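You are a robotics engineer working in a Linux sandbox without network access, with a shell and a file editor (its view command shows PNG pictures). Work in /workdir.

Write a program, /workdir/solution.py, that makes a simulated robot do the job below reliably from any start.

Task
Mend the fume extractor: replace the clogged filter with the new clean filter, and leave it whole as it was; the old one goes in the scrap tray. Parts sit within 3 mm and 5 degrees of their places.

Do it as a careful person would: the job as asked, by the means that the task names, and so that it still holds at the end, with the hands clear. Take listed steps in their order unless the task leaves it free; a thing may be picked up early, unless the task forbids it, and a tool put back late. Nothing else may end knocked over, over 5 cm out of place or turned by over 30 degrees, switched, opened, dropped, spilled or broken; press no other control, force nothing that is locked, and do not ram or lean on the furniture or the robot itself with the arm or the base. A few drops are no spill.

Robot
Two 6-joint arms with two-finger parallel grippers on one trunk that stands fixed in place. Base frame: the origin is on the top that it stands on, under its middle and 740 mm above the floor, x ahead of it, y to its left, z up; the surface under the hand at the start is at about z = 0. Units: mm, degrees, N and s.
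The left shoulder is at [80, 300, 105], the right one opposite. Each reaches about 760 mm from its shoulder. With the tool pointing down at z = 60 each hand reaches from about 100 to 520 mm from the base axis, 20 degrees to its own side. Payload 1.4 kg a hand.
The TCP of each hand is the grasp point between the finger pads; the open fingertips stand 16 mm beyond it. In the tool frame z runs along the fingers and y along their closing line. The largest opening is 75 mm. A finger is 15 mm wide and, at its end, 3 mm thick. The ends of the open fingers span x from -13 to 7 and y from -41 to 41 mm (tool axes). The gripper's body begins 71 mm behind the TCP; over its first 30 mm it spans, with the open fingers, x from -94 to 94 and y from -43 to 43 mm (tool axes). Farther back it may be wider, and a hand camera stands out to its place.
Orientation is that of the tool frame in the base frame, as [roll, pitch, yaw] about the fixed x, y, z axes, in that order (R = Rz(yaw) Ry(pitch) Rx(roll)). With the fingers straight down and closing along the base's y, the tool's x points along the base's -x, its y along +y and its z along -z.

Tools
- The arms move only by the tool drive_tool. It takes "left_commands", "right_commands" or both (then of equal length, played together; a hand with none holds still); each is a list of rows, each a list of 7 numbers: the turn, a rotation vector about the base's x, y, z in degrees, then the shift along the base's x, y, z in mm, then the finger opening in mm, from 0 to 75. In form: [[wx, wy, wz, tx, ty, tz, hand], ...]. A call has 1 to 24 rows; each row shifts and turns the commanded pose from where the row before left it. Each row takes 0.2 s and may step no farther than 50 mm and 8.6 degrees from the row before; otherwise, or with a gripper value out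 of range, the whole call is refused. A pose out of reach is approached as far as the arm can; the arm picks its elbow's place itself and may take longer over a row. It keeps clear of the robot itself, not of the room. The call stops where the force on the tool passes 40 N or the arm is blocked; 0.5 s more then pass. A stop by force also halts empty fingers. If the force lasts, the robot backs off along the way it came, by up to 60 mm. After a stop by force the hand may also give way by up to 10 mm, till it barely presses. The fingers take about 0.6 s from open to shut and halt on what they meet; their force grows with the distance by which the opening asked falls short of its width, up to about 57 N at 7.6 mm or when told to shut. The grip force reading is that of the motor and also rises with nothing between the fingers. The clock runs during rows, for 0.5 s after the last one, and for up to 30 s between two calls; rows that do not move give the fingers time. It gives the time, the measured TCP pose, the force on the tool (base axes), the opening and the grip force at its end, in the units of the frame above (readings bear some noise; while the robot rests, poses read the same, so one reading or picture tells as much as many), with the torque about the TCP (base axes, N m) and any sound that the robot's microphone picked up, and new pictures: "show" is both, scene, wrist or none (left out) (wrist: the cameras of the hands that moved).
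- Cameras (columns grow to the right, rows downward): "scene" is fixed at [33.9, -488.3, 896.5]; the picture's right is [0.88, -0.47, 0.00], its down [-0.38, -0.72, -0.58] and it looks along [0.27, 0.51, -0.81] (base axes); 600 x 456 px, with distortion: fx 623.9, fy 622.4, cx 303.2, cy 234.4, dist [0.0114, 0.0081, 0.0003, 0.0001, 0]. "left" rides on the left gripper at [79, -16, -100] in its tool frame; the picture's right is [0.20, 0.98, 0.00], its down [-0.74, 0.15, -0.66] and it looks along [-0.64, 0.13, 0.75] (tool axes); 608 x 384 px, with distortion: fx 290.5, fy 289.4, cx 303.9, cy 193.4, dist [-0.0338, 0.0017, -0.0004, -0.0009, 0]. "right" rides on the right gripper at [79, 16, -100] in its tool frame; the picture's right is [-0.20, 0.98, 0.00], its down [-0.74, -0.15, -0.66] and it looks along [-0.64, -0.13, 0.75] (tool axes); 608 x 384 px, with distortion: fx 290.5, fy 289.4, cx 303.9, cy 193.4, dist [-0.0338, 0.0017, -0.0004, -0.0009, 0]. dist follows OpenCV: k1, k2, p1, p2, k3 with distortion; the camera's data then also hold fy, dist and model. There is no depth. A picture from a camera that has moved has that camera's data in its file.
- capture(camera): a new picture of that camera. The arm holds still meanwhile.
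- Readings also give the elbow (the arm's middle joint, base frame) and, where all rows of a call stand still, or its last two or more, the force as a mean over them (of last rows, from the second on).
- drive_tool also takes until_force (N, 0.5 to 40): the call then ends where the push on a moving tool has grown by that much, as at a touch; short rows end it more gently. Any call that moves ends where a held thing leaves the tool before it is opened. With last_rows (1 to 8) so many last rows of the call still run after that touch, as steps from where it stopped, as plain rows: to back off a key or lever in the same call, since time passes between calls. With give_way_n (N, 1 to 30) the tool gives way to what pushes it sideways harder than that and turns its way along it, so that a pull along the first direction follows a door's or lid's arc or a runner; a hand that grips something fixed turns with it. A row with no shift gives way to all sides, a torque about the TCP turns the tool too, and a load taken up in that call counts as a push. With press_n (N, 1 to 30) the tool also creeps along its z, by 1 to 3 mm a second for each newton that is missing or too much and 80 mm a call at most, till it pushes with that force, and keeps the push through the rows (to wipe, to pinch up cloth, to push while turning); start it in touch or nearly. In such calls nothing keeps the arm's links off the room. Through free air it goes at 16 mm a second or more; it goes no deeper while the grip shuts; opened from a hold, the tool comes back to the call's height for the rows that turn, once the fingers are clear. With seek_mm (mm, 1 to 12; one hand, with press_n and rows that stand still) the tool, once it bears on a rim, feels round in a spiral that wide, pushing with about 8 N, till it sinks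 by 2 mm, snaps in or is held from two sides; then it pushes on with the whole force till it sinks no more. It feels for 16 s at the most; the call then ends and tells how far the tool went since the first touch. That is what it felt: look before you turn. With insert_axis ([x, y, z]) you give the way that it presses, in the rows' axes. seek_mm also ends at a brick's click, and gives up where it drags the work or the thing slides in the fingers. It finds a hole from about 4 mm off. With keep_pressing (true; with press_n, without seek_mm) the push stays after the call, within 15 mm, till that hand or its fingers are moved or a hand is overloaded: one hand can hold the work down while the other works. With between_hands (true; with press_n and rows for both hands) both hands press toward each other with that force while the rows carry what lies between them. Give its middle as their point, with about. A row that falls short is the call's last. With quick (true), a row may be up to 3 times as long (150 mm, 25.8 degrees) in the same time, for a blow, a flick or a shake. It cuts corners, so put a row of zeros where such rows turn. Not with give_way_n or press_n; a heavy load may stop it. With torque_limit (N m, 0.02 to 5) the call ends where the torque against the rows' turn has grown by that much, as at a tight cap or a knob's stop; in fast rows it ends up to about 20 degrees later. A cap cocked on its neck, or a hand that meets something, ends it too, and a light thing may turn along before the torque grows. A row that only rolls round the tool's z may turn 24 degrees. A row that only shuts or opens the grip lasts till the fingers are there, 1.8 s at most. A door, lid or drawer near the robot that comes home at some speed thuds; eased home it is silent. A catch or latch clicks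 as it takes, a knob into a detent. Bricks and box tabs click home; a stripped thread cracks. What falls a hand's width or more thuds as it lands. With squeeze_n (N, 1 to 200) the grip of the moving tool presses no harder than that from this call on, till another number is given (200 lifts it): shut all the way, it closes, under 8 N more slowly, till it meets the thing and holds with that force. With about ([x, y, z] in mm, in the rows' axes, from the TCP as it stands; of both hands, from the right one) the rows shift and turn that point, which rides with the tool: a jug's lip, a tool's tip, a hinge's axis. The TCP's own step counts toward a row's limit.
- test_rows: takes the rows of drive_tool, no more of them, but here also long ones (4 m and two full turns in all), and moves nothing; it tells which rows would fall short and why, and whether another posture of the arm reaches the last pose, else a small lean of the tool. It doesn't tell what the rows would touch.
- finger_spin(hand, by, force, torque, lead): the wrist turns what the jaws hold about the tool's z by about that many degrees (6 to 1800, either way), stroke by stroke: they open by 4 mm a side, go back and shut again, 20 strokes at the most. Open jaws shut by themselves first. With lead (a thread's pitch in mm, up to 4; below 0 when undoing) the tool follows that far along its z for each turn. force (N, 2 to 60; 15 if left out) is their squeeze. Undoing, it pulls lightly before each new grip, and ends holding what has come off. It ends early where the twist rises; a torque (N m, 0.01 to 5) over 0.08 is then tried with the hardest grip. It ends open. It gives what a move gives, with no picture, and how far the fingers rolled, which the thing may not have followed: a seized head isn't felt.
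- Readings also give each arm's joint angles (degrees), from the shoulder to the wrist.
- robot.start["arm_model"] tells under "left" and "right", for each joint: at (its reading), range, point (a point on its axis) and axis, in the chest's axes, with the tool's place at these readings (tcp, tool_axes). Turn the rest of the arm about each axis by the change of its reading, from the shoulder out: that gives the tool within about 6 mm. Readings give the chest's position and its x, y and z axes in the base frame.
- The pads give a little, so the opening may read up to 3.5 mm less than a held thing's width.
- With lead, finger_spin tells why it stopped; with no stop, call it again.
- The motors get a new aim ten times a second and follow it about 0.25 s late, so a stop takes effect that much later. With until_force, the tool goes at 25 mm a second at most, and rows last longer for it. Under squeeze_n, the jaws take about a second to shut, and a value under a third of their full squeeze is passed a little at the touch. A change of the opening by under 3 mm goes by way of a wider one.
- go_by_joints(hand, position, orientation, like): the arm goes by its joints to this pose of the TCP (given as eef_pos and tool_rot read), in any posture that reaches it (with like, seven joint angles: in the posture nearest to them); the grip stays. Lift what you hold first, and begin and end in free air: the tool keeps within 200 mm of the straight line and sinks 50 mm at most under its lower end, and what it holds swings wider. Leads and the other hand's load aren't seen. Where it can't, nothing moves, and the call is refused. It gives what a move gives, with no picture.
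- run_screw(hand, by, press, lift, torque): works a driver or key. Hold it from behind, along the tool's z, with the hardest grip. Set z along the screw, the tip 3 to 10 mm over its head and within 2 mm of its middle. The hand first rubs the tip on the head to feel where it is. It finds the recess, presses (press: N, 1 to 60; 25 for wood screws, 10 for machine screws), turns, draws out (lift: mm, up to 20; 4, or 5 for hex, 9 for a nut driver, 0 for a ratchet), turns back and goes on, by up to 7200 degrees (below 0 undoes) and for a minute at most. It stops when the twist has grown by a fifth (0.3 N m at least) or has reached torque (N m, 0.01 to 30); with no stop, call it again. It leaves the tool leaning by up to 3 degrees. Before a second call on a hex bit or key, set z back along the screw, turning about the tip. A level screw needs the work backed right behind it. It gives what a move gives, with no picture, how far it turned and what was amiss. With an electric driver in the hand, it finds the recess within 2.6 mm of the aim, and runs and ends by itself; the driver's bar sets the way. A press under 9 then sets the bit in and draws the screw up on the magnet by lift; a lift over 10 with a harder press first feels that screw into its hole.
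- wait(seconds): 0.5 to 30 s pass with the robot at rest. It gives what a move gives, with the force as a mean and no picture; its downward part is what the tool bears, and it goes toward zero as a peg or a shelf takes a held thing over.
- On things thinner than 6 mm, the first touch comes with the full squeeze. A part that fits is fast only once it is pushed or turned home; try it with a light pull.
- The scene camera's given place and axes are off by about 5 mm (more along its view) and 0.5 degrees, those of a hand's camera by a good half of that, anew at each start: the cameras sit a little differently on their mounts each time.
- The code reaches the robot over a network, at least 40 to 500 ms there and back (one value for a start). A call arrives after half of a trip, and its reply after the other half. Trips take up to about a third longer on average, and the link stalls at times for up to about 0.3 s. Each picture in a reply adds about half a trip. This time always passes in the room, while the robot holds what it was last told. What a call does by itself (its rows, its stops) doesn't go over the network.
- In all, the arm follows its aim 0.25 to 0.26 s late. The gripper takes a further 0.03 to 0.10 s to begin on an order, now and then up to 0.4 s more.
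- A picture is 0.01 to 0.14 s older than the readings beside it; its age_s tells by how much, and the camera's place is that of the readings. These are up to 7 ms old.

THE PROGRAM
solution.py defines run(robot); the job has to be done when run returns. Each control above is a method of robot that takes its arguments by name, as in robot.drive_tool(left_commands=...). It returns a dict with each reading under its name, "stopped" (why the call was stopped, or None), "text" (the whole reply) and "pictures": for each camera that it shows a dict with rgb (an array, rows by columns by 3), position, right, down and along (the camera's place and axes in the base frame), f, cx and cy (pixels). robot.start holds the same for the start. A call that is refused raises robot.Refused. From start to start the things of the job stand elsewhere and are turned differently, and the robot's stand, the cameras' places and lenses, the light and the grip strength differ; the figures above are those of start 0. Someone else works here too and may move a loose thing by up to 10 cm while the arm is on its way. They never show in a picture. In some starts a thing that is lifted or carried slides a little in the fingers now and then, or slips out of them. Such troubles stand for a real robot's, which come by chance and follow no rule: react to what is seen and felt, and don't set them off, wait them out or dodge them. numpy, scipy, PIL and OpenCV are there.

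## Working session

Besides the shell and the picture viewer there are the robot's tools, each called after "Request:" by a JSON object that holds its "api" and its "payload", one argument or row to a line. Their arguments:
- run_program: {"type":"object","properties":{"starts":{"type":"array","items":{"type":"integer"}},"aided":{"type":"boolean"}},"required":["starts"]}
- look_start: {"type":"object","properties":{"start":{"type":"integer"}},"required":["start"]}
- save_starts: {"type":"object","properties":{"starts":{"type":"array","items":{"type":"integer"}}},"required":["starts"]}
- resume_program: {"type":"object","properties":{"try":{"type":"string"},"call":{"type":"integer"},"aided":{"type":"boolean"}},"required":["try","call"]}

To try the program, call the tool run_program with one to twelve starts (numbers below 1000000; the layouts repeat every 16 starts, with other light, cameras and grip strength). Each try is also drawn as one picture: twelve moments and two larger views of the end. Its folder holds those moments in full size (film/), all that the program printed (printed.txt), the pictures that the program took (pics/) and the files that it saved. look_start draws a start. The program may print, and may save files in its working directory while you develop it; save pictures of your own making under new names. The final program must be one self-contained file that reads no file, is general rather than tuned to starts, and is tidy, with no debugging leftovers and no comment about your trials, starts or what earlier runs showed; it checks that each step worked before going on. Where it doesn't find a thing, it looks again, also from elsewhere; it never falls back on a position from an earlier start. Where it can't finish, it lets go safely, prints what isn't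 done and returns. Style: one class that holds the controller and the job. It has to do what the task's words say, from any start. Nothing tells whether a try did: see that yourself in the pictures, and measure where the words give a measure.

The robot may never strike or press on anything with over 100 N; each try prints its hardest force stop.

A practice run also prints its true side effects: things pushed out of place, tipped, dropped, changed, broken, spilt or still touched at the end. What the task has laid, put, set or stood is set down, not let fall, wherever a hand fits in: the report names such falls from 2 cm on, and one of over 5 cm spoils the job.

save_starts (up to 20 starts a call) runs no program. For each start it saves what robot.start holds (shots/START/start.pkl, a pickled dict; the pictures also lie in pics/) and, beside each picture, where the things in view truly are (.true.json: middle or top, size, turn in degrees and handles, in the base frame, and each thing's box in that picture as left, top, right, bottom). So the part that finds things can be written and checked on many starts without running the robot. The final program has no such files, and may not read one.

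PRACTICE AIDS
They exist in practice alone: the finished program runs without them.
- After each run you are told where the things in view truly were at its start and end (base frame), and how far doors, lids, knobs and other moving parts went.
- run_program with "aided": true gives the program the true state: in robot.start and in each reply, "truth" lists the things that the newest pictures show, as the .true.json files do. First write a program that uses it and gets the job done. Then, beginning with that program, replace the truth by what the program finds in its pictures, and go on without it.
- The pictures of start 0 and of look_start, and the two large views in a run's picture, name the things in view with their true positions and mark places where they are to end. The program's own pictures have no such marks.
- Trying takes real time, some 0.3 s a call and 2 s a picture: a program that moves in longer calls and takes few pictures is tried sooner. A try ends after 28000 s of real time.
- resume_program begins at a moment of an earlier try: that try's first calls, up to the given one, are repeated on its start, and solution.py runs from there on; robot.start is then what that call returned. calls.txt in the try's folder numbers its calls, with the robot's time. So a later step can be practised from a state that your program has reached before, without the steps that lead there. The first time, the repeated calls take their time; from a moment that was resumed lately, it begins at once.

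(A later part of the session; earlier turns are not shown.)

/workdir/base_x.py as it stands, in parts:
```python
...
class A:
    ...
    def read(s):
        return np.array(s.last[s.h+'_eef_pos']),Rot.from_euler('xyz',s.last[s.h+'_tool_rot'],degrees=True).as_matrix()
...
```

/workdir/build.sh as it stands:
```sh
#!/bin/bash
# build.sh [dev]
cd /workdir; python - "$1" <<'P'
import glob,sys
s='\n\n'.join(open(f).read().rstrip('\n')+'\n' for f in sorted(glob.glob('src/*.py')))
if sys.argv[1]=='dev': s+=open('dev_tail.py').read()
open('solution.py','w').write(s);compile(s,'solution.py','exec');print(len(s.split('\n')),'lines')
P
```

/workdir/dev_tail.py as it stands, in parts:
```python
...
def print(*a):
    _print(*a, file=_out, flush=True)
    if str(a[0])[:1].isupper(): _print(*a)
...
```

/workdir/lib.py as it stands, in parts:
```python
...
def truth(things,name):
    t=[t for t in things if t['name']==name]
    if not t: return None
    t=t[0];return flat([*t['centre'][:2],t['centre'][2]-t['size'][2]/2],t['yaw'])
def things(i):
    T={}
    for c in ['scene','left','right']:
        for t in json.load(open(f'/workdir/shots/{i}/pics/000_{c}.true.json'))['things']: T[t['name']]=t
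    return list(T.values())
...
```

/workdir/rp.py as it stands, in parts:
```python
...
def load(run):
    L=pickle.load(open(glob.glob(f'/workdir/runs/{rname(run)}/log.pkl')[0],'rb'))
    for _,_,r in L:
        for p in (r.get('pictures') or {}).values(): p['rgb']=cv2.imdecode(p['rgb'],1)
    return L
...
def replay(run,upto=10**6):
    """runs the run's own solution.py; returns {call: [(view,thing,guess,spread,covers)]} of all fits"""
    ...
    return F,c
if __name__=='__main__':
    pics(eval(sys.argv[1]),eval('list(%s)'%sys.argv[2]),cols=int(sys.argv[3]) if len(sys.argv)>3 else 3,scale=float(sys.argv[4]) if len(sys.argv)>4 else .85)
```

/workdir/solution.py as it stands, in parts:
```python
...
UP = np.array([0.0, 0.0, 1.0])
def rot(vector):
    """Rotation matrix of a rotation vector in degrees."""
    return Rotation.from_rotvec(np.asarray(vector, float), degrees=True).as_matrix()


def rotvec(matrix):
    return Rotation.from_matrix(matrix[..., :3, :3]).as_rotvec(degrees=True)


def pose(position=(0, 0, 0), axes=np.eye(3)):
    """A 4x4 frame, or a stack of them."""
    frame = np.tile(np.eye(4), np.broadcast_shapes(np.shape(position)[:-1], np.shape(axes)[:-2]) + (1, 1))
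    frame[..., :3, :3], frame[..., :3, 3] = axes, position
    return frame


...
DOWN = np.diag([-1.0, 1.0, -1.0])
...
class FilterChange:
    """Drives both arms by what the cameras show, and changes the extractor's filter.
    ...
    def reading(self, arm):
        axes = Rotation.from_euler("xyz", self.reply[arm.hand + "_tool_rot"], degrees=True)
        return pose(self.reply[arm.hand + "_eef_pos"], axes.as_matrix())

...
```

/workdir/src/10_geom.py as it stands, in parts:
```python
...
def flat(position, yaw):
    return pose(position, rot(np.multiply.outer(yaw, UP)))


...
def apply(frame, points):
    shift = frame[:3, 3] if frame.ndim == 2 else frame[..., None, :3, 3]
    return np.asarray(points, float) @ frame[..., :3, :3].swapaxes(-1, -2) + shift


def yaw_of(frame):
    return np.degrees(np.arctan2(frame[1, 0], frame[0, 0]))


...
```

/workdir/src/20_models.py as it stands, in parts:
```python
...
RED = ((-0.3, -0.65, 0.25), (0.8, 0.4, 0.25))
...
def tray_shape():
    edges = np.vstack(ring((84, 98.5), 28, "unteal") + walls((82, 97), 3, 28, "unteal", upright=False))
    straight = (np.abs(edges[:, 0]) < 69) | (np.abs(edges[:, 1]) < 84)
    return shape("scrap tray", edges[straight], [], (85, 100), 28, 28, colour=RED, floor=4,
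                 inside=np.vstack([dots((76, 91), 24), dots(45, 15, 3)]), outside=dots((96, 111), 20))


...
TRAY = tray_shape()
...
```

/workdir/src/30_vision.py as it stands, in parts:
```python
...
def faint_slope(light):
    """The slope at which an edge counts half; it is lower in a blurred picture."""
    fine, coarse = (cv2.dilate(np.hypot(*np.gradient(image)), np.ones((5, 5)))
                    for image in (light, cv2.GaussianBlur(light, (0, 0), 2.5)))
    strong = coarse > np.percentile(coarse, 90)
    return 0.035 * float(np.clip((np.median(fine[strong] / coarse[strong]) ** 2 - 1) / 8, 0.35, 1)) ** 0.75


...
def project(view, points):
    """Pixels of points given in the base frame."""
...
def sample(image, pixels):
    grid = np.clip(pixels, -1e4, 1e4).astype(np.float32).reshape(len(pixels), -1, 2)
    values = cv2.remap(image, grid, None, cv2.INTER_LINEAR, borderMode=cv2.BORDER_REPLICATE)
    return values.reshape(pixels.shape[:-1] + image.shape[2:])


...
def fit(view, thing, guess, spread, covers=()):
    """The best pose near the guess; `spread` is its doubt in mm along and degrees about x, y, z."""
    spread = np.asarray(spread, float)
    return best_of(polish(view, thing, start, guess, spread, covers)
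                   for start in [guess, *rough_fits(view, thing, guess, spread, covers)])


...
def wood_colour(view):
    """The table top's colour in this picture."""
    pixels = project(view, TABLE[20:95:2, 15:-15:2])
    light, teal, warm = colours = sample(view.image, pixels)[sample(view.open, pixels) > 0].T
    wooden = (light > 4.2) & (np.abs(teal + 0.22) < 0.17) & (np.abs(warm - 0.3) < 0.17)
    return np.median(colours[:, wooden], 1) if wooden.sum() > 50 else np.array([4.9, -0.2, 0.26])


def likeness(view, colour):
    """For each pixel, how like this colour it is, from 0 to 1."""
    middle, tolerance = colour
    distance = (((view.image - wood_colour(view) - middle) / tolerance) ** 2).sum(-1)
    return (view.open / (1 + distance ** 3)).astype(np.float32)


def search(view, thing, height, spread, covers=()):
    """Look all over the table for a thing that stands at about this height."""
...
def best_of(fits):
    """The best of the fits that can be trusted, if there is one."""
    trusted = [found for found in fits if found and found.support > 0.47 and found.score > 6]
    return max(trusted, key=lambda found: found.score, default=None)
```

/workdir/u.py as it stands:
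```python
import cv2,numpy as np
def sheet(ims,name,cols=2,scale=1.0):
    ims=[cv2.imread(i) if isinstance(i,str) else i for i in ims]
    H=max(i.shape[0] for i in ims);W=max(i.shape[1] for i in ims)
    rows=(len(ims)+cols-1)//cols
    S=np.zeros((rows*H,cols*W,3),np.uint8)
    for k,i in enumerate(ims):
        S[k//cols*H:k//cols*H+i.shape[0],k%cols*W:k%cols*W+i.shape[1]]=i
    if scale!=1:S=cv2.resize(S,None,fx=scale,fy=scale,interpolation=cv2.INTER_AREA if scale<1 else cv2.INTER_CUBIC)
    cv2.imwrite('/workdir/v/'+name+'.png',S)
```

View /workdir/v/a.png

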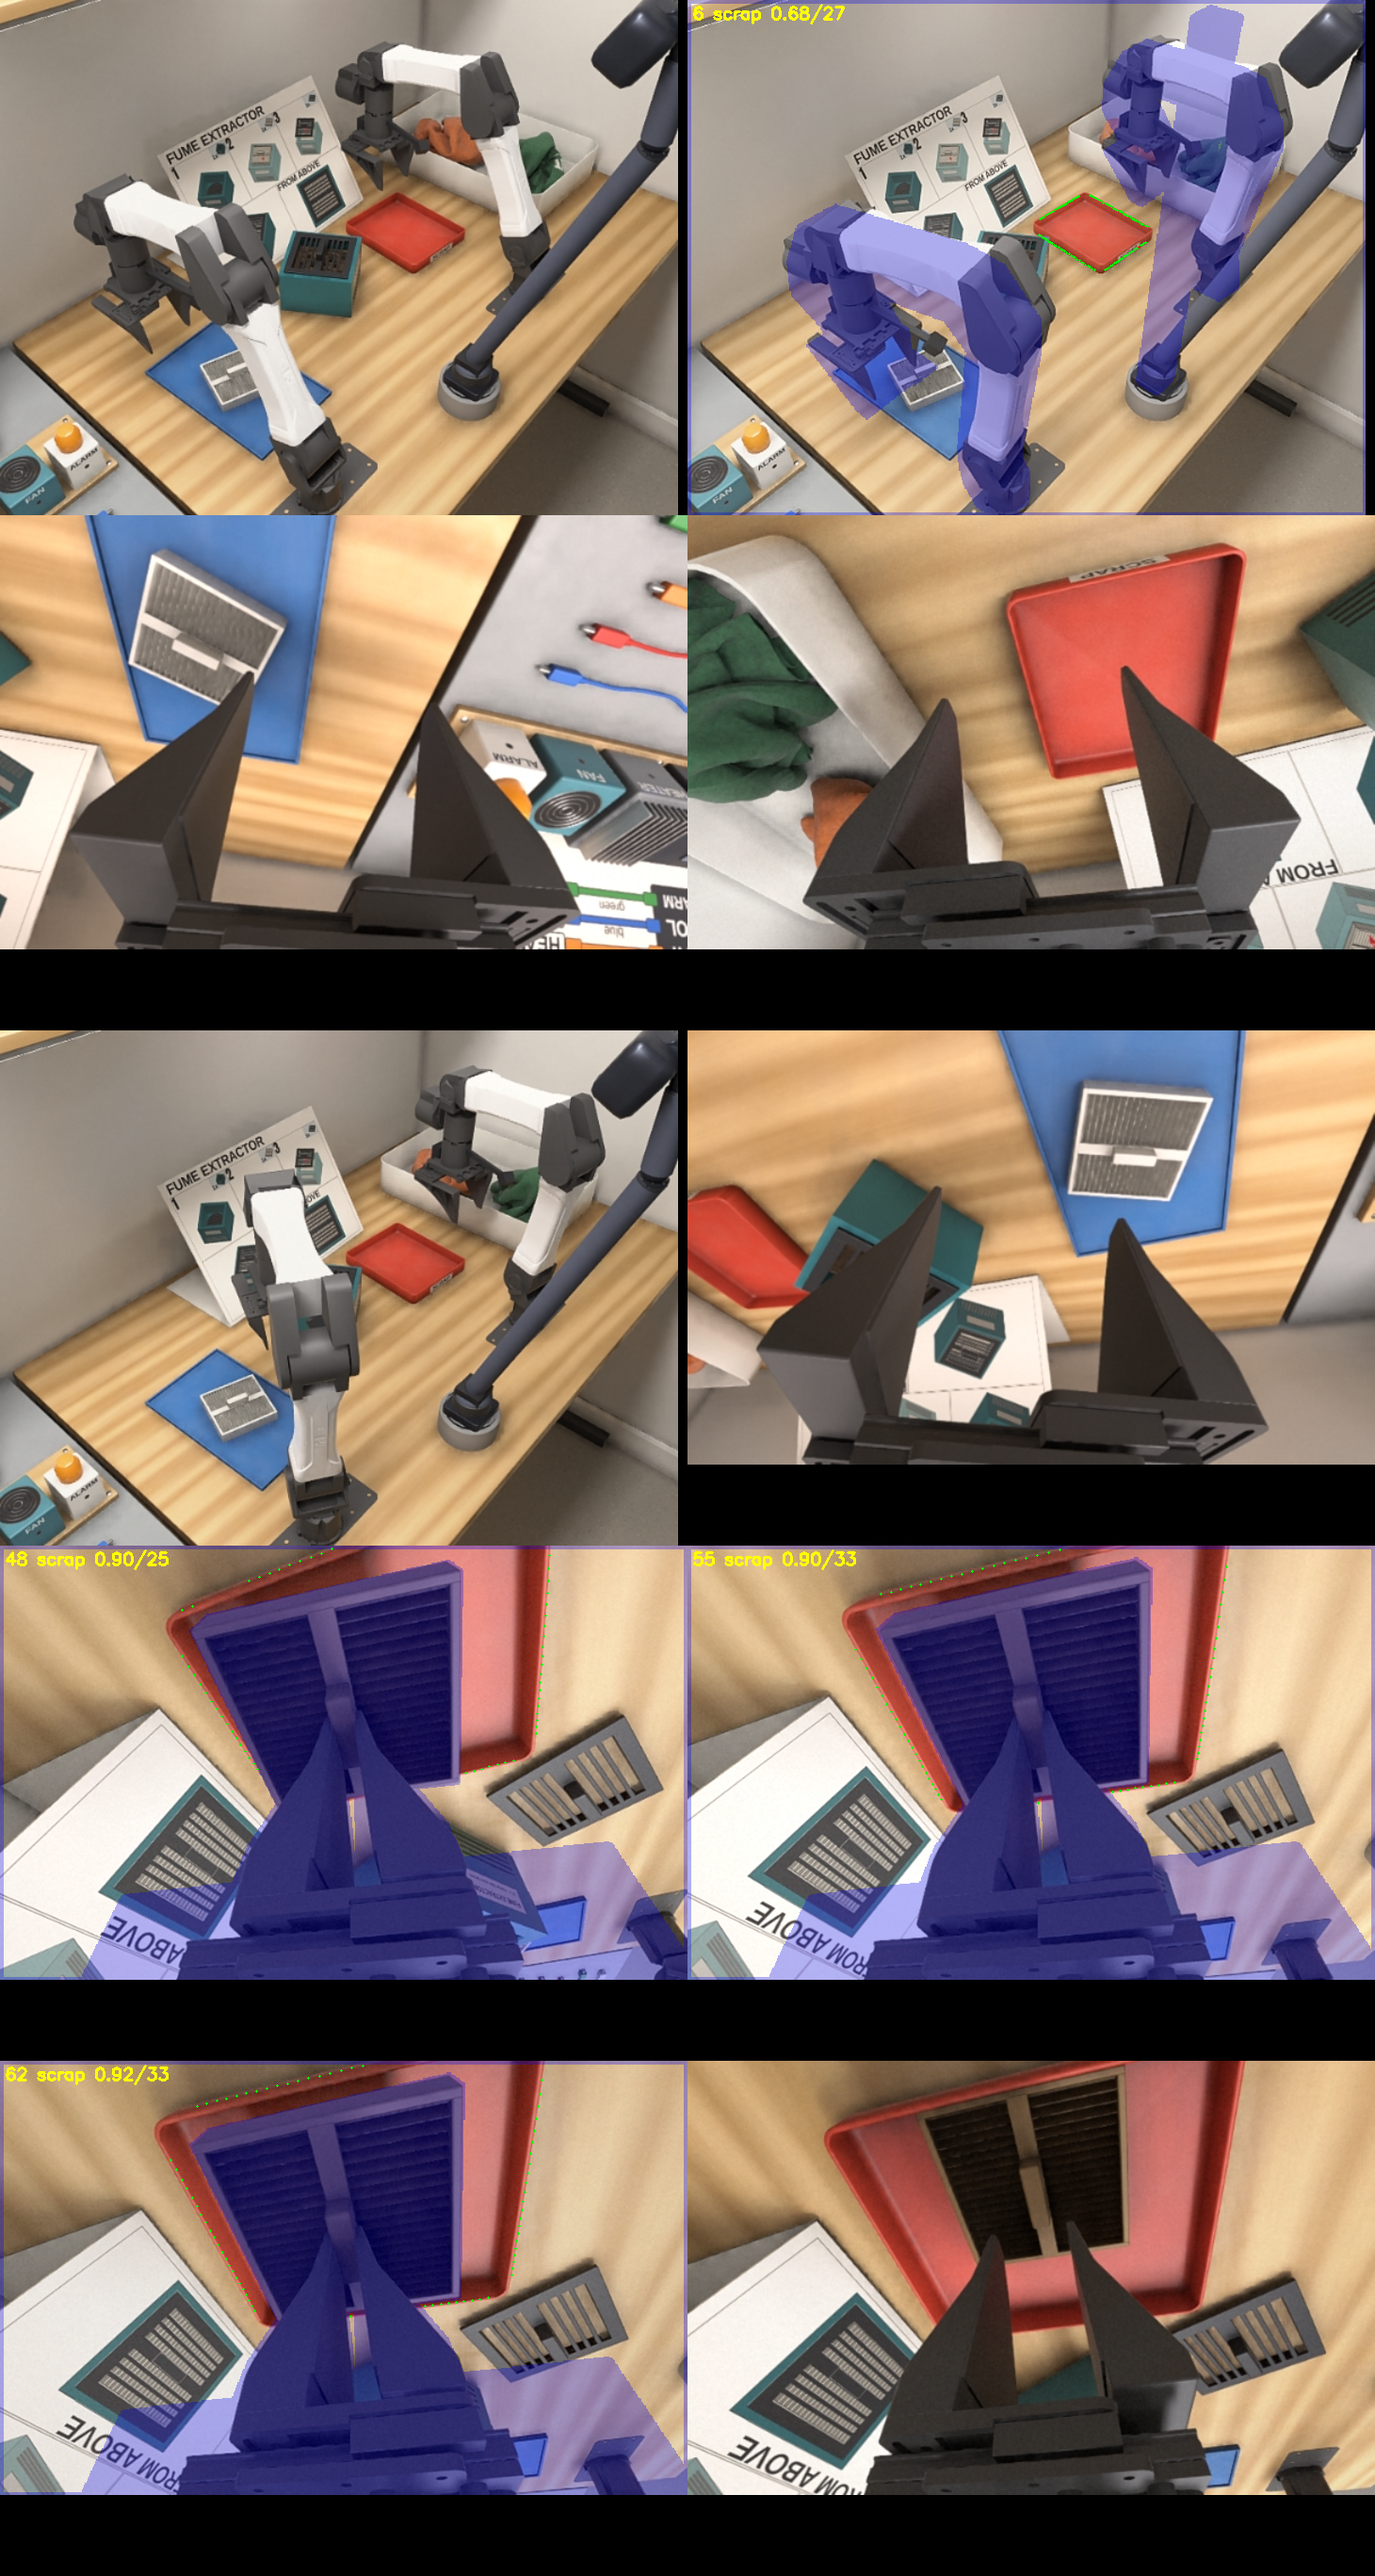

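```bash
cd /workdir; sed -n 22,42p runs/011_start111/dev.txt | cut -c1-220; python - <<'E'
from rp import *
L=load((11,111))
for k in range(46,67):
    n,a,r=L[k]
    if n=='drive_tool':
        rows=np.array(a['right_commands']);print(k,len(rows),'sum',rows[:,:6].sum(0).round(1),a.get('until_force'),'->',r['right_eef_pos'],r['right_tool_rot'],r['right_wrist_force'],(r['stopped'] or '')[:60],r['right_joint angles'])
E
```

```text
#43 t70 shut 9.0 57.9
#45 t72 route clogged filter right pitch -0 value 10.5 goal [ 356.8 -310.4    4. ] -95 True
   held changed  -0.9   0.1  -4.2  -0.5   1.1  -0.1
  #48 t80 scrap t s0.75 sc13 at [ 344.8 -310.4   -0.2] tilt 0.5 yaw -89.4 | part  -1.7  11.1  66.3  -1.5   1.3  -5.8
   #50 stopped in row 3 (right hand): touch  [-1.0, -0.2, -0.5]
   #51 stopped in row 3 (right hand): touch  [-1.1, 0.4, -0.4]
   #52 stopped in row 4 (right hand): touch  [-0.9, 0.2, -2.3]
Trying again: something lies under the clogged filter.
#53 t89 route clogged filter right pitch 1 value 10.5 goal [ 345.  -310.2    4. ] -89 True
  #55 t90 scrap t s0.79 sc17 at [ 344.9 -310.6   -0.3] tilt 0.8 yaw -89.1 | part  -0.3  -0.2  65.5   0.3   1.0   0.0
   #57 stopped in row 3 (right hand): touch  [0.0, 0.7, -1.8]
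   #58 stopped in row 3 (right hand): touch  [-0.2, 0.2, 0.6]
   #59 stopped in row 4 (right hand): touch  [-1.7, 0.3, -0.5]
Trying again: something lies under the clogged filter.
#60 t99 route clogged filter right pitch 1 value 10.5 goal [ 345.1 -310.2    4. ] -89 True
  #62 t101 scrap t s0.81 sc17 at [ 342.2 -309.7   -0.2] tilt 0.9 yaw -89.3 | part   1.0   2.5  64.7   0.2   0.6   0.2
   #64 stopped in row 7 (right hand): touch  [-0.8, 0.1, -0.4]
#64 t106 let go 343.2 -309.3   7.4   0.5  -0.3 -89.2
  #67 t110 clogged s0.72 sc48 at [ 342.9 -308.5    2.1] tilt 0.9 yaw -89.0 | tip [ 0.6  0.1 52.3]
#67 t110 route clean filter left pitch -16 value 6.3 goal [354.6 -31.2  50. ] -53 True
  #70 t120 clean f s0.87 sc71 at [368.5 244.3   5.7] tilt 1.2 yaw 69.3 | tip [-70.5  30.5  59. ]
46 24 sum [  -4.2   -1.6  137.6    2.1 -282.5  -34.6] None -> [362.4, -309.2, 111.6] [179.9, 0.0, -95.0] [0.0, -0.2, 0.2]  [6.4, 8.0, 0.0, 99.1, 73.1, 89.9, -78.6]
47 3 sum [-0.  -0.   0.  -0.  -0.  -5.2] None -> [361.8, -309.5, 107.4] [179.8, 0.0, -95.1] [0.3, 1.1, -0.5]  [6.4, 8.0, 0.0, 100.1, 72.1, 90.0, -78.5]
49 6 sum [ -1.   -1.8   5.8 -12.6  -1.3 -47.8] None -> [349.0, -314.2, 69.3] [-177.4, -1.8, -89.8] [0.9, 0.1, 6.5]  [7.1, 3.4, 0.0, 114.2, 60.0, 92.1, -83.2]
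50 14 sum [  0.9   0.9   0.4   0.2   3.4 -47.7] 6 -> [346.8, -316.2, 68.3] [-178.3, -2.0, -89.8] [-1.0, -0.2, -0.5] stopped in row 3 (right hand): the force on the tool changed [6.9, 3.7, 0.0, 114.2, 60.7, 92.2, -83.4]
51 14 sum [  1.1   0.    0.5   2.4   5.4 -46.7] 6 -> [346.9, -315.3, 68.3] [-178.2, -2.0, -89.6] [-1.1, 0.4, -0.4] stopped in row 3 (right hand): the force on the tool changed [6.9, 3.7, 0.0, 114.2, 60.6, 92.2, -83.5]
52 14 sum [  1.1   0.1   0.3   2.3   4.5 -46.7] 6 -> [347.0, -315.9, 68.4] [-178.3, -1.8, -89.6] [-0.9, 0.2, -2.3] stopped in row 4 (right hand): the force on the tool changed [6.8, 3.6, 0.0, 114.2, 60.6, 92.0, -83.7]
53 4 sum [-0. -0.  0.  0.  0. 25.] None -> [347.9, -314.0, 89.6] [-178.7, -0.9, -89.2] [-0.2, 0.1, -1.4]  [6.6, 3.2, 0.0, 109.5, 66.1, 91.0, -84.3]
54 5 sum [-0.  -0.4 -0.1  1.3  3.2 16. ] None -> [349.7, -309.8, 106.3] [-178.3, -0.6, -89.1] [0.7, 0.1, -0.8]  [7.2, 2.8, 0.0, 106.1, 69.5, 90.8, -83.7]
56 6 sum [ -0.4  -0.1  -0.   -0.1  -0.4 -47.2] None -> [350.2, -311.7, 69.2] [-177.6, -1.1, -89.3] [1.6, 0.6, 4.0]  [7.2, 3.8, 0.0, 113.8, 60.3, 91.3, -83.6]
57 15 sum [  0.1   0.6   0.1  -0.7   1.5 -48.1] 6 -> [348.5, -312.3, 68.1] [-178.1, -1.8, -89.2] [0.0, 0.7, -1.8] stopped in row 3 (right hand): the force on the tool changed [7.5, 3.9, 0.0, 114.0, 60.4, 92.0, -83.4]
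58 14 sum [  0.8   0.1   0.1   1.    2.1 -47. ] 6 -> [348.3, -312.9, 68.1] [-178.1, -1.7, -89.3] [-0.2, 0.2, 0.6] stopped in row 3 (right hand): the force on the tool changed [7.3, 3.8, 0.0, 114.1, 60.4, 91.9, -83.5]
59 14 sum [  0.7   0.1   0.2   1.2   2.7 -47. ] 6 -> [347.6, -312.7, 68.2] [-178.2, -1.8, -89.3] [-1.7, 0.3, -0.5] stopped in row 4 (right hand): the force on the tool changed [7.4, 3.8, 0.0, 114.1, 60.6, 92.0, -83.4]
60 4 sum [-0. -0.  0.  0.  0. 25.] None -> [349.3, -311.0, 89.8] [-178.3, -1.1, -89.3] [1.0, -0.1, -0.6]  [7.2, 3.2, 0.0, 109.5, 65.7, 91.3, -83.5]
61 5 sum [ 0.1 -0.1  0.2  0.3  0.8 15.3] None -> [350.1, -310.1, 105.8] [-178.2, -0.7, -89.2] [0.5, 1.4, -0.9]  [7.2, 2.9, 0.0, 106.2, 69.2, 90.9, -83.7]
63 6 sum [  0.1  -0.4  -0.2  -3.3   0.5 -46.4] None -> [347.2, -309.2, 62.5] [-177.3, -0.4, -89.1] [-0.6, -0.4, -0.8]  [7.3, 3.1, 0.0, 115.9, 58.4, 90.7, -83.6]
64 13 sum [ -0.2   0.5  -0.3  -0.4  -0.4 -41.1] 6 -> [347.2, -309.5, 48.8] [-177.3, -0.5, -89.3] [-0.8, 0.1, -0.4] stopped in row 7 (right hand): the force on the tool changed [7.3, 4.0, 0.0, 118.2, 55.1, 90.8, -83.4]
65 4 sum [0 0 0 0 0 0] None -> [347.3, -309.1, 48.9] [-177.3, -0.6, -89.2] [-0.2, 0.6, 0.3]  [7.4, 4.1, 0.0, 118.2, 55.1, 90.9, -83.4]
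66 6 sum [-0. -0.  0.  0.  0. 45.] None -> [347.5, -309.4, 90.4] [-177.7, -0.6, -89.2] [0.6, 0.2, -1.4]  [7.4, 2.2, 0.0, 110.4, 65.1, 90.9, -83.4]
```

```bash
cd /workdir; cat lib.py | head -70; python - <<'E'
from rp import *
F,c=replay((11,111),62)
for k in (6,48,55,62):
    for f in F[k]:
        if f.thing.name.startswith('scrap'):
            print(k,'guess',f.guess[:3,3].round(0),round(yaw_of(f.guess)),'->',None if not f.found else (f.found.frame[:3,3].round(0),round(yaw_of(f.found.frame)),round(f.found.support,2),round(f.found.score)))
for i in range(16):
    t=[t for t in things(i) if t['name']=='scrap tray'][0];print(i,t['centre'],t['size'],t['yaw'])
E
```

```text
import glob,pickle,json,time
for f in sorted(glob.glob('/workdir/src/*.py')): exec(compile(open(f).read(),f,'exec'))
from u import sheet
np.set_printoptions(suppress=True,precision=1,linewidth=170)
tilt_of = lambda f: np.degrees(np.arccos(np.clip(f[2, 2], -1, 1)))
def draw(v,fits,k=1.5,gamma=.8):
    im=cv2.resize((255*(v.rgb[...,::-1]/255.)**gamma).astype(np.uint8),None,fx=k,fy=k,interpolation=cv2.INTER_CUBIC)
    m=cv2.resize(v.open,None,fx=k,fy=k,interpolation=cv2.INTER_NEAREST)==0
    im[m]=im[m]*.7+np.array([70,0,0])
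    for f in fits:
        if f is None: continue
        e=edge_points(v,f.thing,f.at,f.covers)
        if not hasattr(v,'faint'):v.faint=.035
        if not len(e.pixel):continue
        for u,s in zip(e.pixel,responses(v,e,1)[0].max(1)):cv2.circle(im,tuple(((u+.5)*k-.5).round().astype(int)),1,(0,255,0) if s>.4 else (0,0,255),-1)
    return im
NAMES={'fume extractor':'HOUSING','intake grille':'GRILLE','clean filter':'CLEAN','clogged filter':'CLOGGED'}
def truth(things,name):
    t=[t for t in things if t['name']==name]
    if not t: return None
    t=t[0];return flat([*t['centre'][:2],t['centre'][2]-t['size'][2]/2],t['yaw'])
def things(i):
    T={}
    for c in ['scene','left','right']:
        for t in json.load(open(f'/workdir/shots/{i}/pics/000_{c}.true.json'))['things']: T[t['name']]=t
    return list(T.values())
def start(i):return pickle.load(open(f'/workdir/shots/{i}/start.pkl','rb'))
6 guess [ 350. -310.    0.] 170 -> None
6 guess [ 350. -310.    0.] -100 -> (array([ 357., -311.,    1.]), -95, np.float64(0.68), 27)
6 guess [ 380. -310.    0.] 0 -> (array([ 376., -302.,   -1.]), -4, np.float64(0.49), 8)
6 guess [ 380. -310.    0.] 90 -> (array([ 360., -312.,   -0.]), 85, np.float64(0.67), 22)
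6 guess [ 320. -310.    0.] 0 -> None
6 guess [ 320. -310.    0.] 90 -> None
6 guess [ 360. -280.    0.] 100 -> (array([ 356., -309.,    3.]), 86, np.float64(0.7), 18)
6 guess [ 360. -280.    0.] -170 -> None
48 guess [ 357. -311.    1.] -95 -> (array([ 345., -310.,   -0.]), -89, np.float64(0.75), 13)
48 guess [ 320. -270.    0.] 0 -> (array([ 326., -286.,   -7.]), 1, np.float64(0.9), 13)
48 guess [ 320. -270.    0.] 90 -> (array([ 342., -281.,    2.]), 91, np.float64(0.9), 25)
48 guess [ 320. -230.    0.] 0 -> None
48 guess [ 320. -230.    0.] 90 -> None
48 guess [ 210. -280.    0.] 0 -> None
48 guess [ 210. -280.    0.] 90 -> None
48 guess [ 320. -300.    0.] 0 -> (array([ 330., -296.,   -0.]), 0, np.float64(0.84), 13)
48 guess [ 320. -300.    0.] 90 -> (array([ 343., -282.,    2.]), 91, np.float64(0.92), 21)
55 guess [ 345. -310.   -0.] -89 -> (array([ 345., -311.,   -0.]), -89, np.float64(0.79), 17)
55 guess [ 320. -270.    0.] 0 -> (array([ 330., -263.,    0.]), 1, np.float64(0.76), 16)
55 guess [ 320. -270.    0.] 90 -> (array([ 342., -278.,    1.]), 91, np.float64(0.9), 33)
55 guess [ 320. -310.    0.] 0 -> (array([ 329., -299.,    3.]), 0, np.float64(0.84), 15)
55 guess [ 320. -310.    0.] 90 -> (array([ 342., -308.,   -1.]), 91, np.float64(0.81), 15)
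62 guess [ 345. -311.   -0.] -89 -> (array([ 342., -310.,   -0.]), -89, np.float64(0.81), 18)
62 guess [ 320. -270.    0.] 0 -> (array([ 327., -265.,   -1.]), 1, np.float64(0.74), 15)
62 guess [ 320. -270.    0.] 90 -> (array([ 342., -279.,   -1.]), 91, np.float64(0.92), 33)
62 guess [ 320. -310.    0.] 0 -> (array([ 328., -300.,    2.]), 0, np.float64(0.84), 15)
62 guess [ 320. -310.    0.] 90 -> (array([ 341., -310.,   -1.]), 91, np.float64(0.81), 15)
62 guess [ 390. -270.    0.] 0 -> None
62 guess [ 390. -270.    0.] 90 -> None
62 guess [ 320. -230.    0.] 0 -> None
62 guess [ 320. -230.    0.] 90 -> (array([ 342., -238.,   -4.]), 91, np.float64(0.7), 12)
0 [387.0, -239.0, 14.0] [170.0, 200.0, 28.0] -96.0
1 [265.0, -298.0, 14.0] [170.0, 200.0, 28.0] -109.0
2 [346.0, -258.0, 14.0] [170.0, 200.0, 28.0] -89.0
3 [303.0, -239.0, 14.0] [170.0, 200.0, 28.0] -70.0
4 [368.0, -218.0, 14.0] [170.0, 200.0, 28.0] -93.0
5 [354.0, -234.0, 14.0] [170.0, 200.0, 28.0] -60.0
6 [283.0, -306.0, 14.0] [170.0, 200.0, 28.0] -74.0
7 [367.0, -323.0, 14.0] [170.0, 200.0, 28.0] -68.0
8 [280.0, -223.0, 14.0] [170.0, 200.0, 28.0] -116.0
9 [292.0, -137.0, 14.0] [170.0, 200.0, 28.0] -75.0
10 [305.0, -361.0, 14.0] [170.0, 200.0, 28.0] -96.0
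11 [446.0, -276.0, 14.0] [170.0, 200.0, 28.0] -77.0
12 [364.0, -363.0, 14.0] [170.0, 200.0, 28.0] -75.0
13 [375.0, -315.0, 14.0] [170.0, 200.0, 28.0] -88.0
14 [348.0, -166.0, 14.0] [170.0, 200.0, 28.0] -89.0
15 [346.0, -280.0, 14.0] [170.0, 200.0, 28.0] -94.0
```

```bash
cd /workdir; cat > t27.py <<'E'
"""collect tray close-look views from logged runs"""
from rp import *
from multiprocessing import Pool
import re
def one(d):
    m=re.search(r'(\d+)_start(\d+)',d);run=(int(m[1]),int(m[2]))
    ks=[int(x) for x in re.findall(r'#(\d+) t\d+ scrap t s',open(d+'/dev.txt').read())]
    if not ks:return []
    try:F,c=replay(run,max(ks))
    except Exception as e: print(run,e);return []
    out=[]
    for k in ks:
        fs=[f for f in F.get(k,[]) if f.thing.name.startswith('scrap')]
        if fs:out.append((run,k,fs[0].view,fs[0].guess))
    return out
if __name__=='__main__':
    R=sum(Pool(2).map(one,sorted(glob.glob('runs/01[01]_*')+glob.glob('runs/009_*'))),[])
    pickle.dump(R,open('trays.pkl','wb'));print(len(R))
E
OMP_NUM_THREADS=1 python t27.py; python - <<'E'
from lib import *
R=pickle.load(open('trays.pkl','rb'));ims=[]
for run,k,v,g in R:
    T=truth(things(run[1]%16),'scrap tray')
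    f=best_of(fit(v,TRAY,T@flat((0,0,0),a),(15,15,6,2.5,2.5,5)) for a in (0,))
    px=project(v,apply(f.frame,TRAY.inside));o=sample(v.open,px)>0;col=sample(v.image,px)[o]-wood_colour(v)
    print(run,k,'n',o.sum(),'like %.2f'%sample(likeness(v,RED),px)[o].mean(),np.round(np.median(col,0)*100),np.round(wood_colour(v)*100),'fit',f.frame[:2,3]-T[:2,3],'%.2f %d'%(f.support,f.score),'guess',g[:2,3]-T[:2,3])
    ims.append(v.rgb[...,::-1])
sheet(ims,'a',5,.5)
E
```

```text
25Traceback (most recent call last):
  File "<stdin>", line 5, in <module>
  File "/workdir/src/30_vision.py", line 252, in best_of
    trusted = [found for found in fits if found and found.support > 0.47 and found.score > 6]
                                  ^^^^
  File "<stdin>", line 5, in <genexpr>
  File "/workdir/src/30_vision.py", line 199, in fit
    for start in [guess, *rough_fits(view, thing, guess, spread, covers)])
                          ~~~~~~~~~~^^^^^^^^^^^^^^^^^^^^^^^^^^^^^^^^^^^^
  File "/workdir/src/30_vision.py", line 154, in rough_fits
    strength, _, seen = responses(view, edges, reach)
                        ~~~~~~~~~^^^^^^^^^^^^^^^^^^^^
  File "/workdir/src/30_vision.py", line 128, in responses
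    return seen * peak * slope ** 2 / (slope ** 2 + view.faint ** 2), slope, seen
                                                    ^^^^^^^^^^
AttributeError: 'types.SimpleNamespace' object has no attribute 'faint'
```

View /workdir/v/a.png

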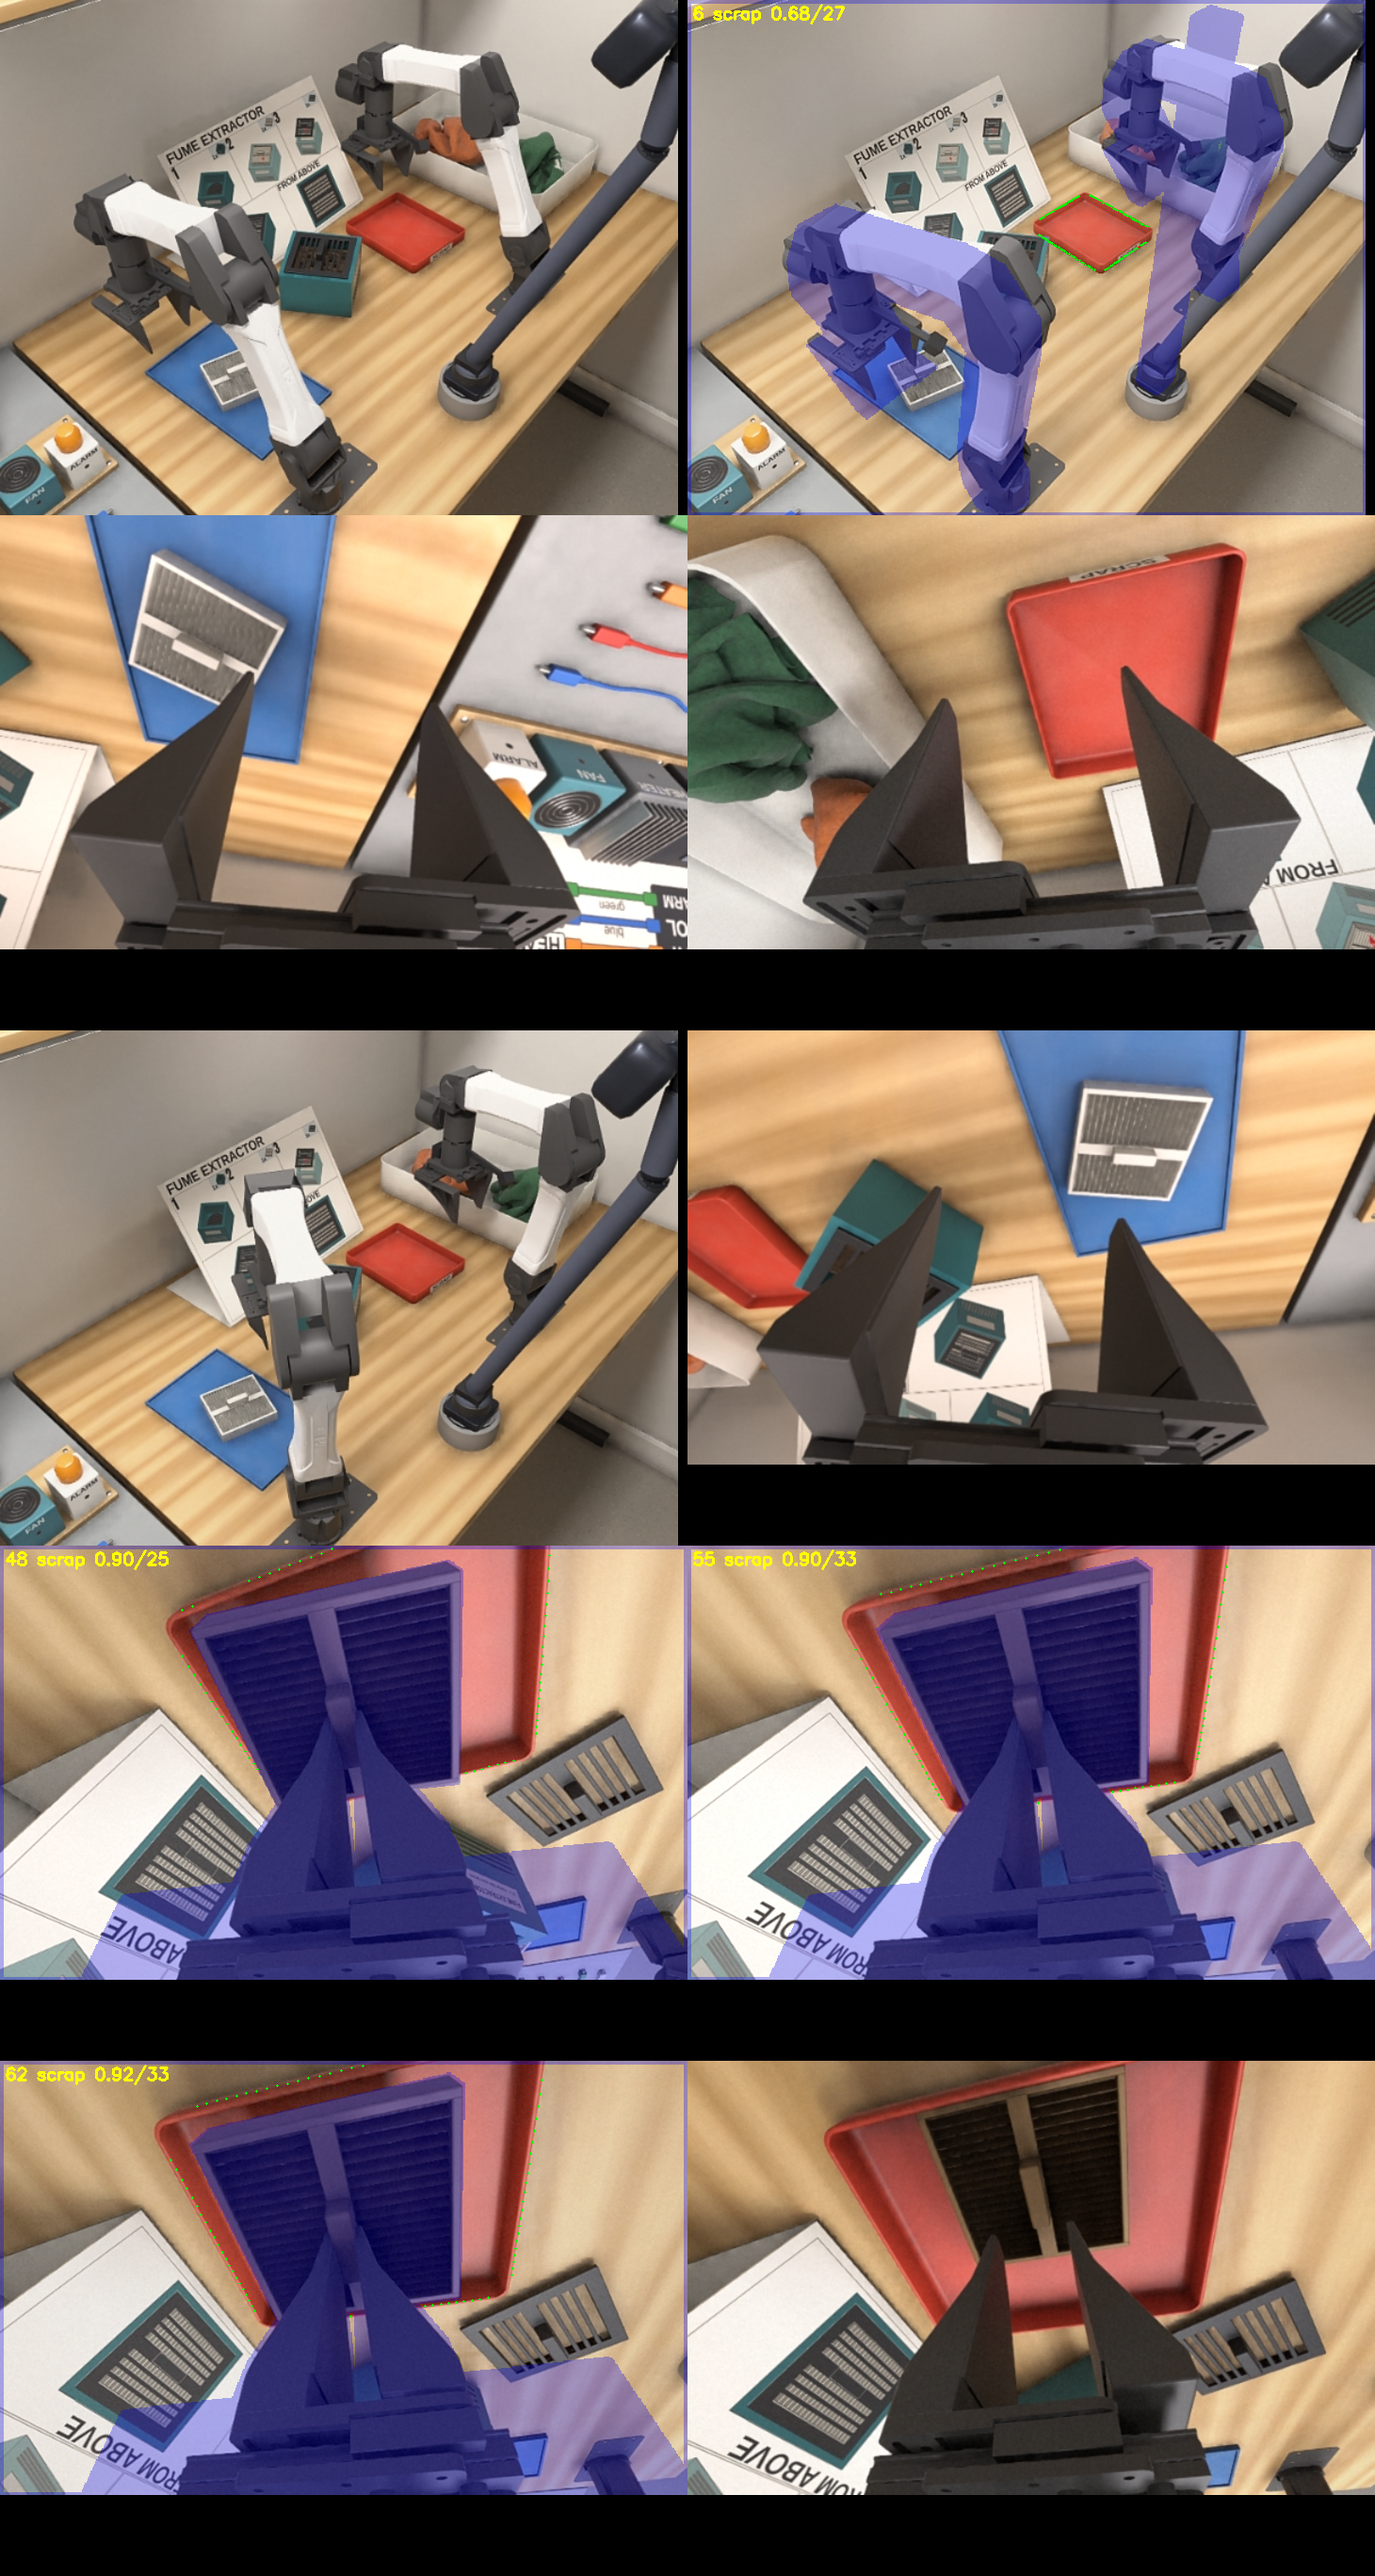

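```bash
cd /workdir; cat > t28.py <<'E'
from lib import *
R=pickle.load(open('trays.pkl','rb'));ims=[]
for run,k,v,g in R:
    v.faint=faint_slope(v.image[...,0])
    T=truth(things(run[1]%16),'scrap tray')
    f=best_of(fit(v,TRAY,T@flat((0,0,0),a),(15,15,6,2.5,2.5,5)) for a in (0,))
    if not f: print(run,k,'none');continue
    px=project(v,apply(f.frame,TRAY.inside));o=sample(v.open,px)>0;col=sample(v.image,px)[o]-wood_colour(v)
    print(run,k,'n',o.sum(),'like %.2f'%sample(likeness(v,RED),px)[o].mean(),np.round(np.median(col,0)*100),np.round(wood_colour(v)*100),'fit',f.frame[:2,3]-T[:2,3],'%.2f %d'%(f.support,f.score),'guess',g[:2,3]-T[:2,3])
    ims.append(v.rgb[...,::-1])
sheet(ims,'b',5,.45)
E
python t28.py
```

```text
(9, 1) 54 n 6 like 0.60 [-85. -74.  32.] [504. -24.  30.] fit [-3.  -8.8] 0.93 21 guess [-6.5 -2.8]
(9, 10) 40 n 12 like 0.27 [-114.  -81.   38.] [504. -23.  28.] fit [-6.9 -4.3] 0.97 23 guess [-4.5  3.8]
(9, 12) 41 n 16 like 0.47 [-100.  -83.   38.] [539. -15.  23.] fit [9.2 2. ] 0.97 24 guess [8.6 9. ]
(9, 14) 83 n 13 like 0.29 [-108.  -82.   40.] [504. -23.  28.] fit [-8.7 -1.3] 0.97 22 guess [-7.4  3.1]
(9, 8) 44 n 18 like 0.25 [-130.  -77.   36.] [532. -19.  24.] fit [ 8.6 -7. ] 0.96 24 guess [-3.5  2.1]
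(9, 9) 40 n 8 like 0.41 [-122.  -72.   31.] [488. -20.  26.] fit [-7.4 -4.4] 0.94 14 guess [ -2.9 -10.2]
(10, 19) 42 n 7 like 0.24 [-112.  -87.   40.] [525. -20.  29.] fit [13.5 -0.4] 0.96 22 guess [-13.5   2.1]
(10, 21) 45 n 7 like 0.68 [-78. -83.  37.] [504. -21.  29.] fit [-1.2 -6.7] 0.92 20 guess [23.2 -2. ]
(10, 23) 42 n 16 like 0.50 [-96. -83.  37.] [509. -23.  28.] fit [-3.3 -4.8] 0.97 25 guess [-2.  -1.1]
(10, 27) 41 n 12 like 0.33 [-109.  -81.   38.] [523. -23.  30.] fit [ 1. -4.] 0.98 24 guess [1.  1.2]
(10, 29) 40 n 9 like 0.24 [-130.  -77.   35.] [507. -16.  26.] fit [ 3.3 -9.9] 0.97 24 guess [ 9.2 -6.3]
(10, 31) 40 n 16 like 0.44 [-100.  -81.   36.] [510. -20.  27.] fit [-8.3  4. ] 0.97 23 guess [-3.   1.2]
(10, 32) 42 n 8 like 0.52 [-86. -83.  37.] [516. -19.  27.] fit [10.   5.3] 0.95 15 guess [ -8.1 -11.3]
(10, 34) 56 n 9 like 0.36 [-92. -85.  39.] [520. -17.  25.] fit [ 9.2 -1.8] 0.97 22 guess [-9.7  6.1]
(11, 102) 40 n 6 like 0.25 [-113.  -83.   35.] [489. -19.  25.] fit [ 4.8 -7.6] 0.95 17 guess [-6.   7.6]
(11, 102) 42 n 16 like 0.24 [-118.  -83.   38.] [502. -18.  24.] fit [ 4.6 -7.1] 0.96 24 guess [ 0.7 -6.9]
(11, 103) 42 n 18 like 0.50 [-96. -82.  37.] [514. -26.  32.] fit [-6.  -4.5] 0.96 25 guess [-3.9 -2.1]
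(11, 104) 43 n 15 like 0.29 [-122.  -80.   36.] [503. -23.  27.] fit [10.8 -7.4] 0.93 25 guess [ 2.2 -5.6]
(11, 105) 40 n 8 like 0.49 [-116.  -75.   31.] [479. -14.  22.] fit [-1.2 -2. ] 0.87 12 guess [-11.   -3.1]
(11, 106) 43 n 12 like 0.31 [-105.  -83.   40.] [517. -17.  25.] fit [-7.7 -4.1] 0.97 23 guess [-6.2  4. ]
(11, 107) 50 n 13 like 0.20 [-113.  -86.   43.] [530. -18.  24.] fit [ 0.4 -1.9] 0.98 25 guess [ 1.5 -9.7]
(11, 109) 40 n 13 like 0.23 [-110.  -85.   40.] [513. -26.  32.] fit [ 4.6 -9.7] 0.98 23 guess [ 7.1 -2.4]
(11, 111) 48 n 12 like 0.11 [-130.  -81.   40.] [524. -17.  21.] fit [-1.6 -1.3] 0.90 28 guess [ 11.  -30.6]
(11, 111) 55 n 18 like 0.22 [-126.  -86.   42.] [526. -17.  21.] fit [-4.3  2. ] 0.94 38 guess [ -1.2 -30.4]
(11, 111) 62 n 18 like 0.25 [-121.  -83.   41.] [516. -17.  21.] fit [-2.1  0.6] 0.91 35 guess [ -1.1 -30.6]
```

```bash
cd /workdir
./build.sh; python - <<'E'
s=open('solution.py').read()
s+='''

def run(robot):
    import pickle
    c = FilterChange(robot); arm = c.arms[1]; now = c.reading(arm); out = []
    for z in (28, 60, 95):
        for pitch in (-24, -12, 0, 12, 24):
            for heading in (0, 30, 60, 90, -30, -60, -90):
                axes = rot(UP * heading) @ rot((0, -pitch, 0)) @ DOWN
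                first = pose((60 + 260, -300, z), axes)
                rows = [[*rotvec(first @ inv(now)).tolist(), *(first[:3, 3] - now[:3, 3]).tolist(), 30]] + [[0, 0, 0, -9, 0, 0, 30]] * 23
                r = robot.test_rows(right_commands=rows)
                out.append((z, pitch, heading, r["text"]))
    pickle.dump(out, open("probe.pkl", "wb"))
'''
open('solution.py','w').write(s)
E
```

```text
1151 lines
```

Request:
{"api": "run_program", "payload": {
  "starts": [0],
  "aided": true
}}

```text
start 0: the program ran to its end; ended at 19 s after 105 calls; force stops 0; side effects: none; picture: runs/012_start0/film.png
truly, at the start (base frame, mm): fume extractor middle [255.0, -29.0, 46.0], turned -53.0 degrees; clean filter middle [452.0, 73.0, 17.0], turned -29.0 degrees; intake grille middle [255.0, -29.0, 100.0], turned -53.0 degrees; clogged filter middle [255.0, -29.0, 67.0], turned -53.0 degrees; scrap top [387.0, -239.0, 4.0], turned -96.0 degrees; blue parts board middle [359.0, 285.0, 5.0], turned -98.0 degrees; scrap tray middle [387.0, -239.0, 14.0], turned -96.0 degrees; orange t-shirt middle [514.0, -559.0, 39.0], its own corners (two of the hem, then the upper outer ends) [[490.0, -499.0, 5.0], [537.0, -550.0, 5.0], [504.0, -667.0, 5.0], [475.0, -584.0, 5.0]], the middle of its top edge [493.0, -575.0, 81.0], 17% lying open; washing basket middle [422.0, -578.0, 43.0], turned -90.0 degrees; green t-shirt middle [307.0, -588.0, 39.0], its own corners (two of the hem, then the upper outer ends) [[388.0, -593.0, 6.0], [312.0, -611.0, 5.0], [291.0, -490.0, 5.0], [368.0, -661.0, 7.0]], the middle of its top edge [215.0, -535.0, 6.0], 17% lying open; blue plug middle [319.0, 590.0, 6.0], turned 90.0 degrees; red plug middle [277.0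, 602.0, 6.0], turned 90.0 degrees; extractor leaflet middle [638.0, -12.0, 133.0], turned -89.0 degrees; white plug middle [151.0, 619.0, 6.0], turned 90.0 degrees
truly, at the end (base frame, mm): fume extractor middle [255.0, -29.0, 46.0], turned -53.0 degrees; clean filter middle [452.0, 73.0, 17.0], turned -29.0 degrees; intake grille middle [255.0, -29.0, 100.0], turned -53.0 degrees; clogged filter middle [255.0, -29.0, 67.0], turned -53.0 degrees; scrap top [387.0, -239.0, 4.0], turned -96.0 degrees; blue parts board middle [359.0, 285.0, 5.0], turned -98.0 degrees; scrap tray middle [387.0, -239.0, 14.0], turned -96.0 degrees; orange t-shirt middle [514.0, -559.0, 39.0], its own corners (two of the hem, then the upper outer ends) [[490.0, -499.0, 5.0], [537.0, -550.0, 5.0], [504.0, -667.0, 5.0], [475.0, -584.0, 5.0]], the middle of its top edge [493.0, -575.0, 81.0], 17% lying open; washing basket middle [422.0, -578.0, 43.0], turned -90.0 degrees; green t-shirt middle [307.0, -588.0, 39.0], its own corners (two of the hem, then the upper outer ends) [[388.0, -593.0, 6.0], [312.0, -611.0, 5.0], [291.0, -490.0, 5.0], [368.0, -661.0, 7.0]], the middle of its top edge [215.0, -535.0, 6.0], 17% lying open; blue plug middle [319.0, 590.0, 6.0], turned 90.0 degrees; red plug middle [277.0, 602.0, 6.0], turned 90.0 degrees; extractor leaflet middle [638.0, -12.0, 133.0], turned -89.0 degrees; white plug middle [151.0, 619.0, 6.0], turned 90.0 degrees
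```

```bash
cd /workdir; ./build.sh dev; python - <<'E'
import pickle,re
P=pickle.load(open('runs/012_start0/probe.pkl','rb'))
print(P[14][:3],P[14][3][:900])
E
```

```text
1235 lines
(28, 0, 0) right hand would fall short: row 13, 14, 15, 16, 17, 18, 19, 20, 21, 22, 23, 24 (row 13: the arm would meet the robot's body; short by 9.0 mm and 0.0 degrees; no clear posture reaches the last pose from here)
```

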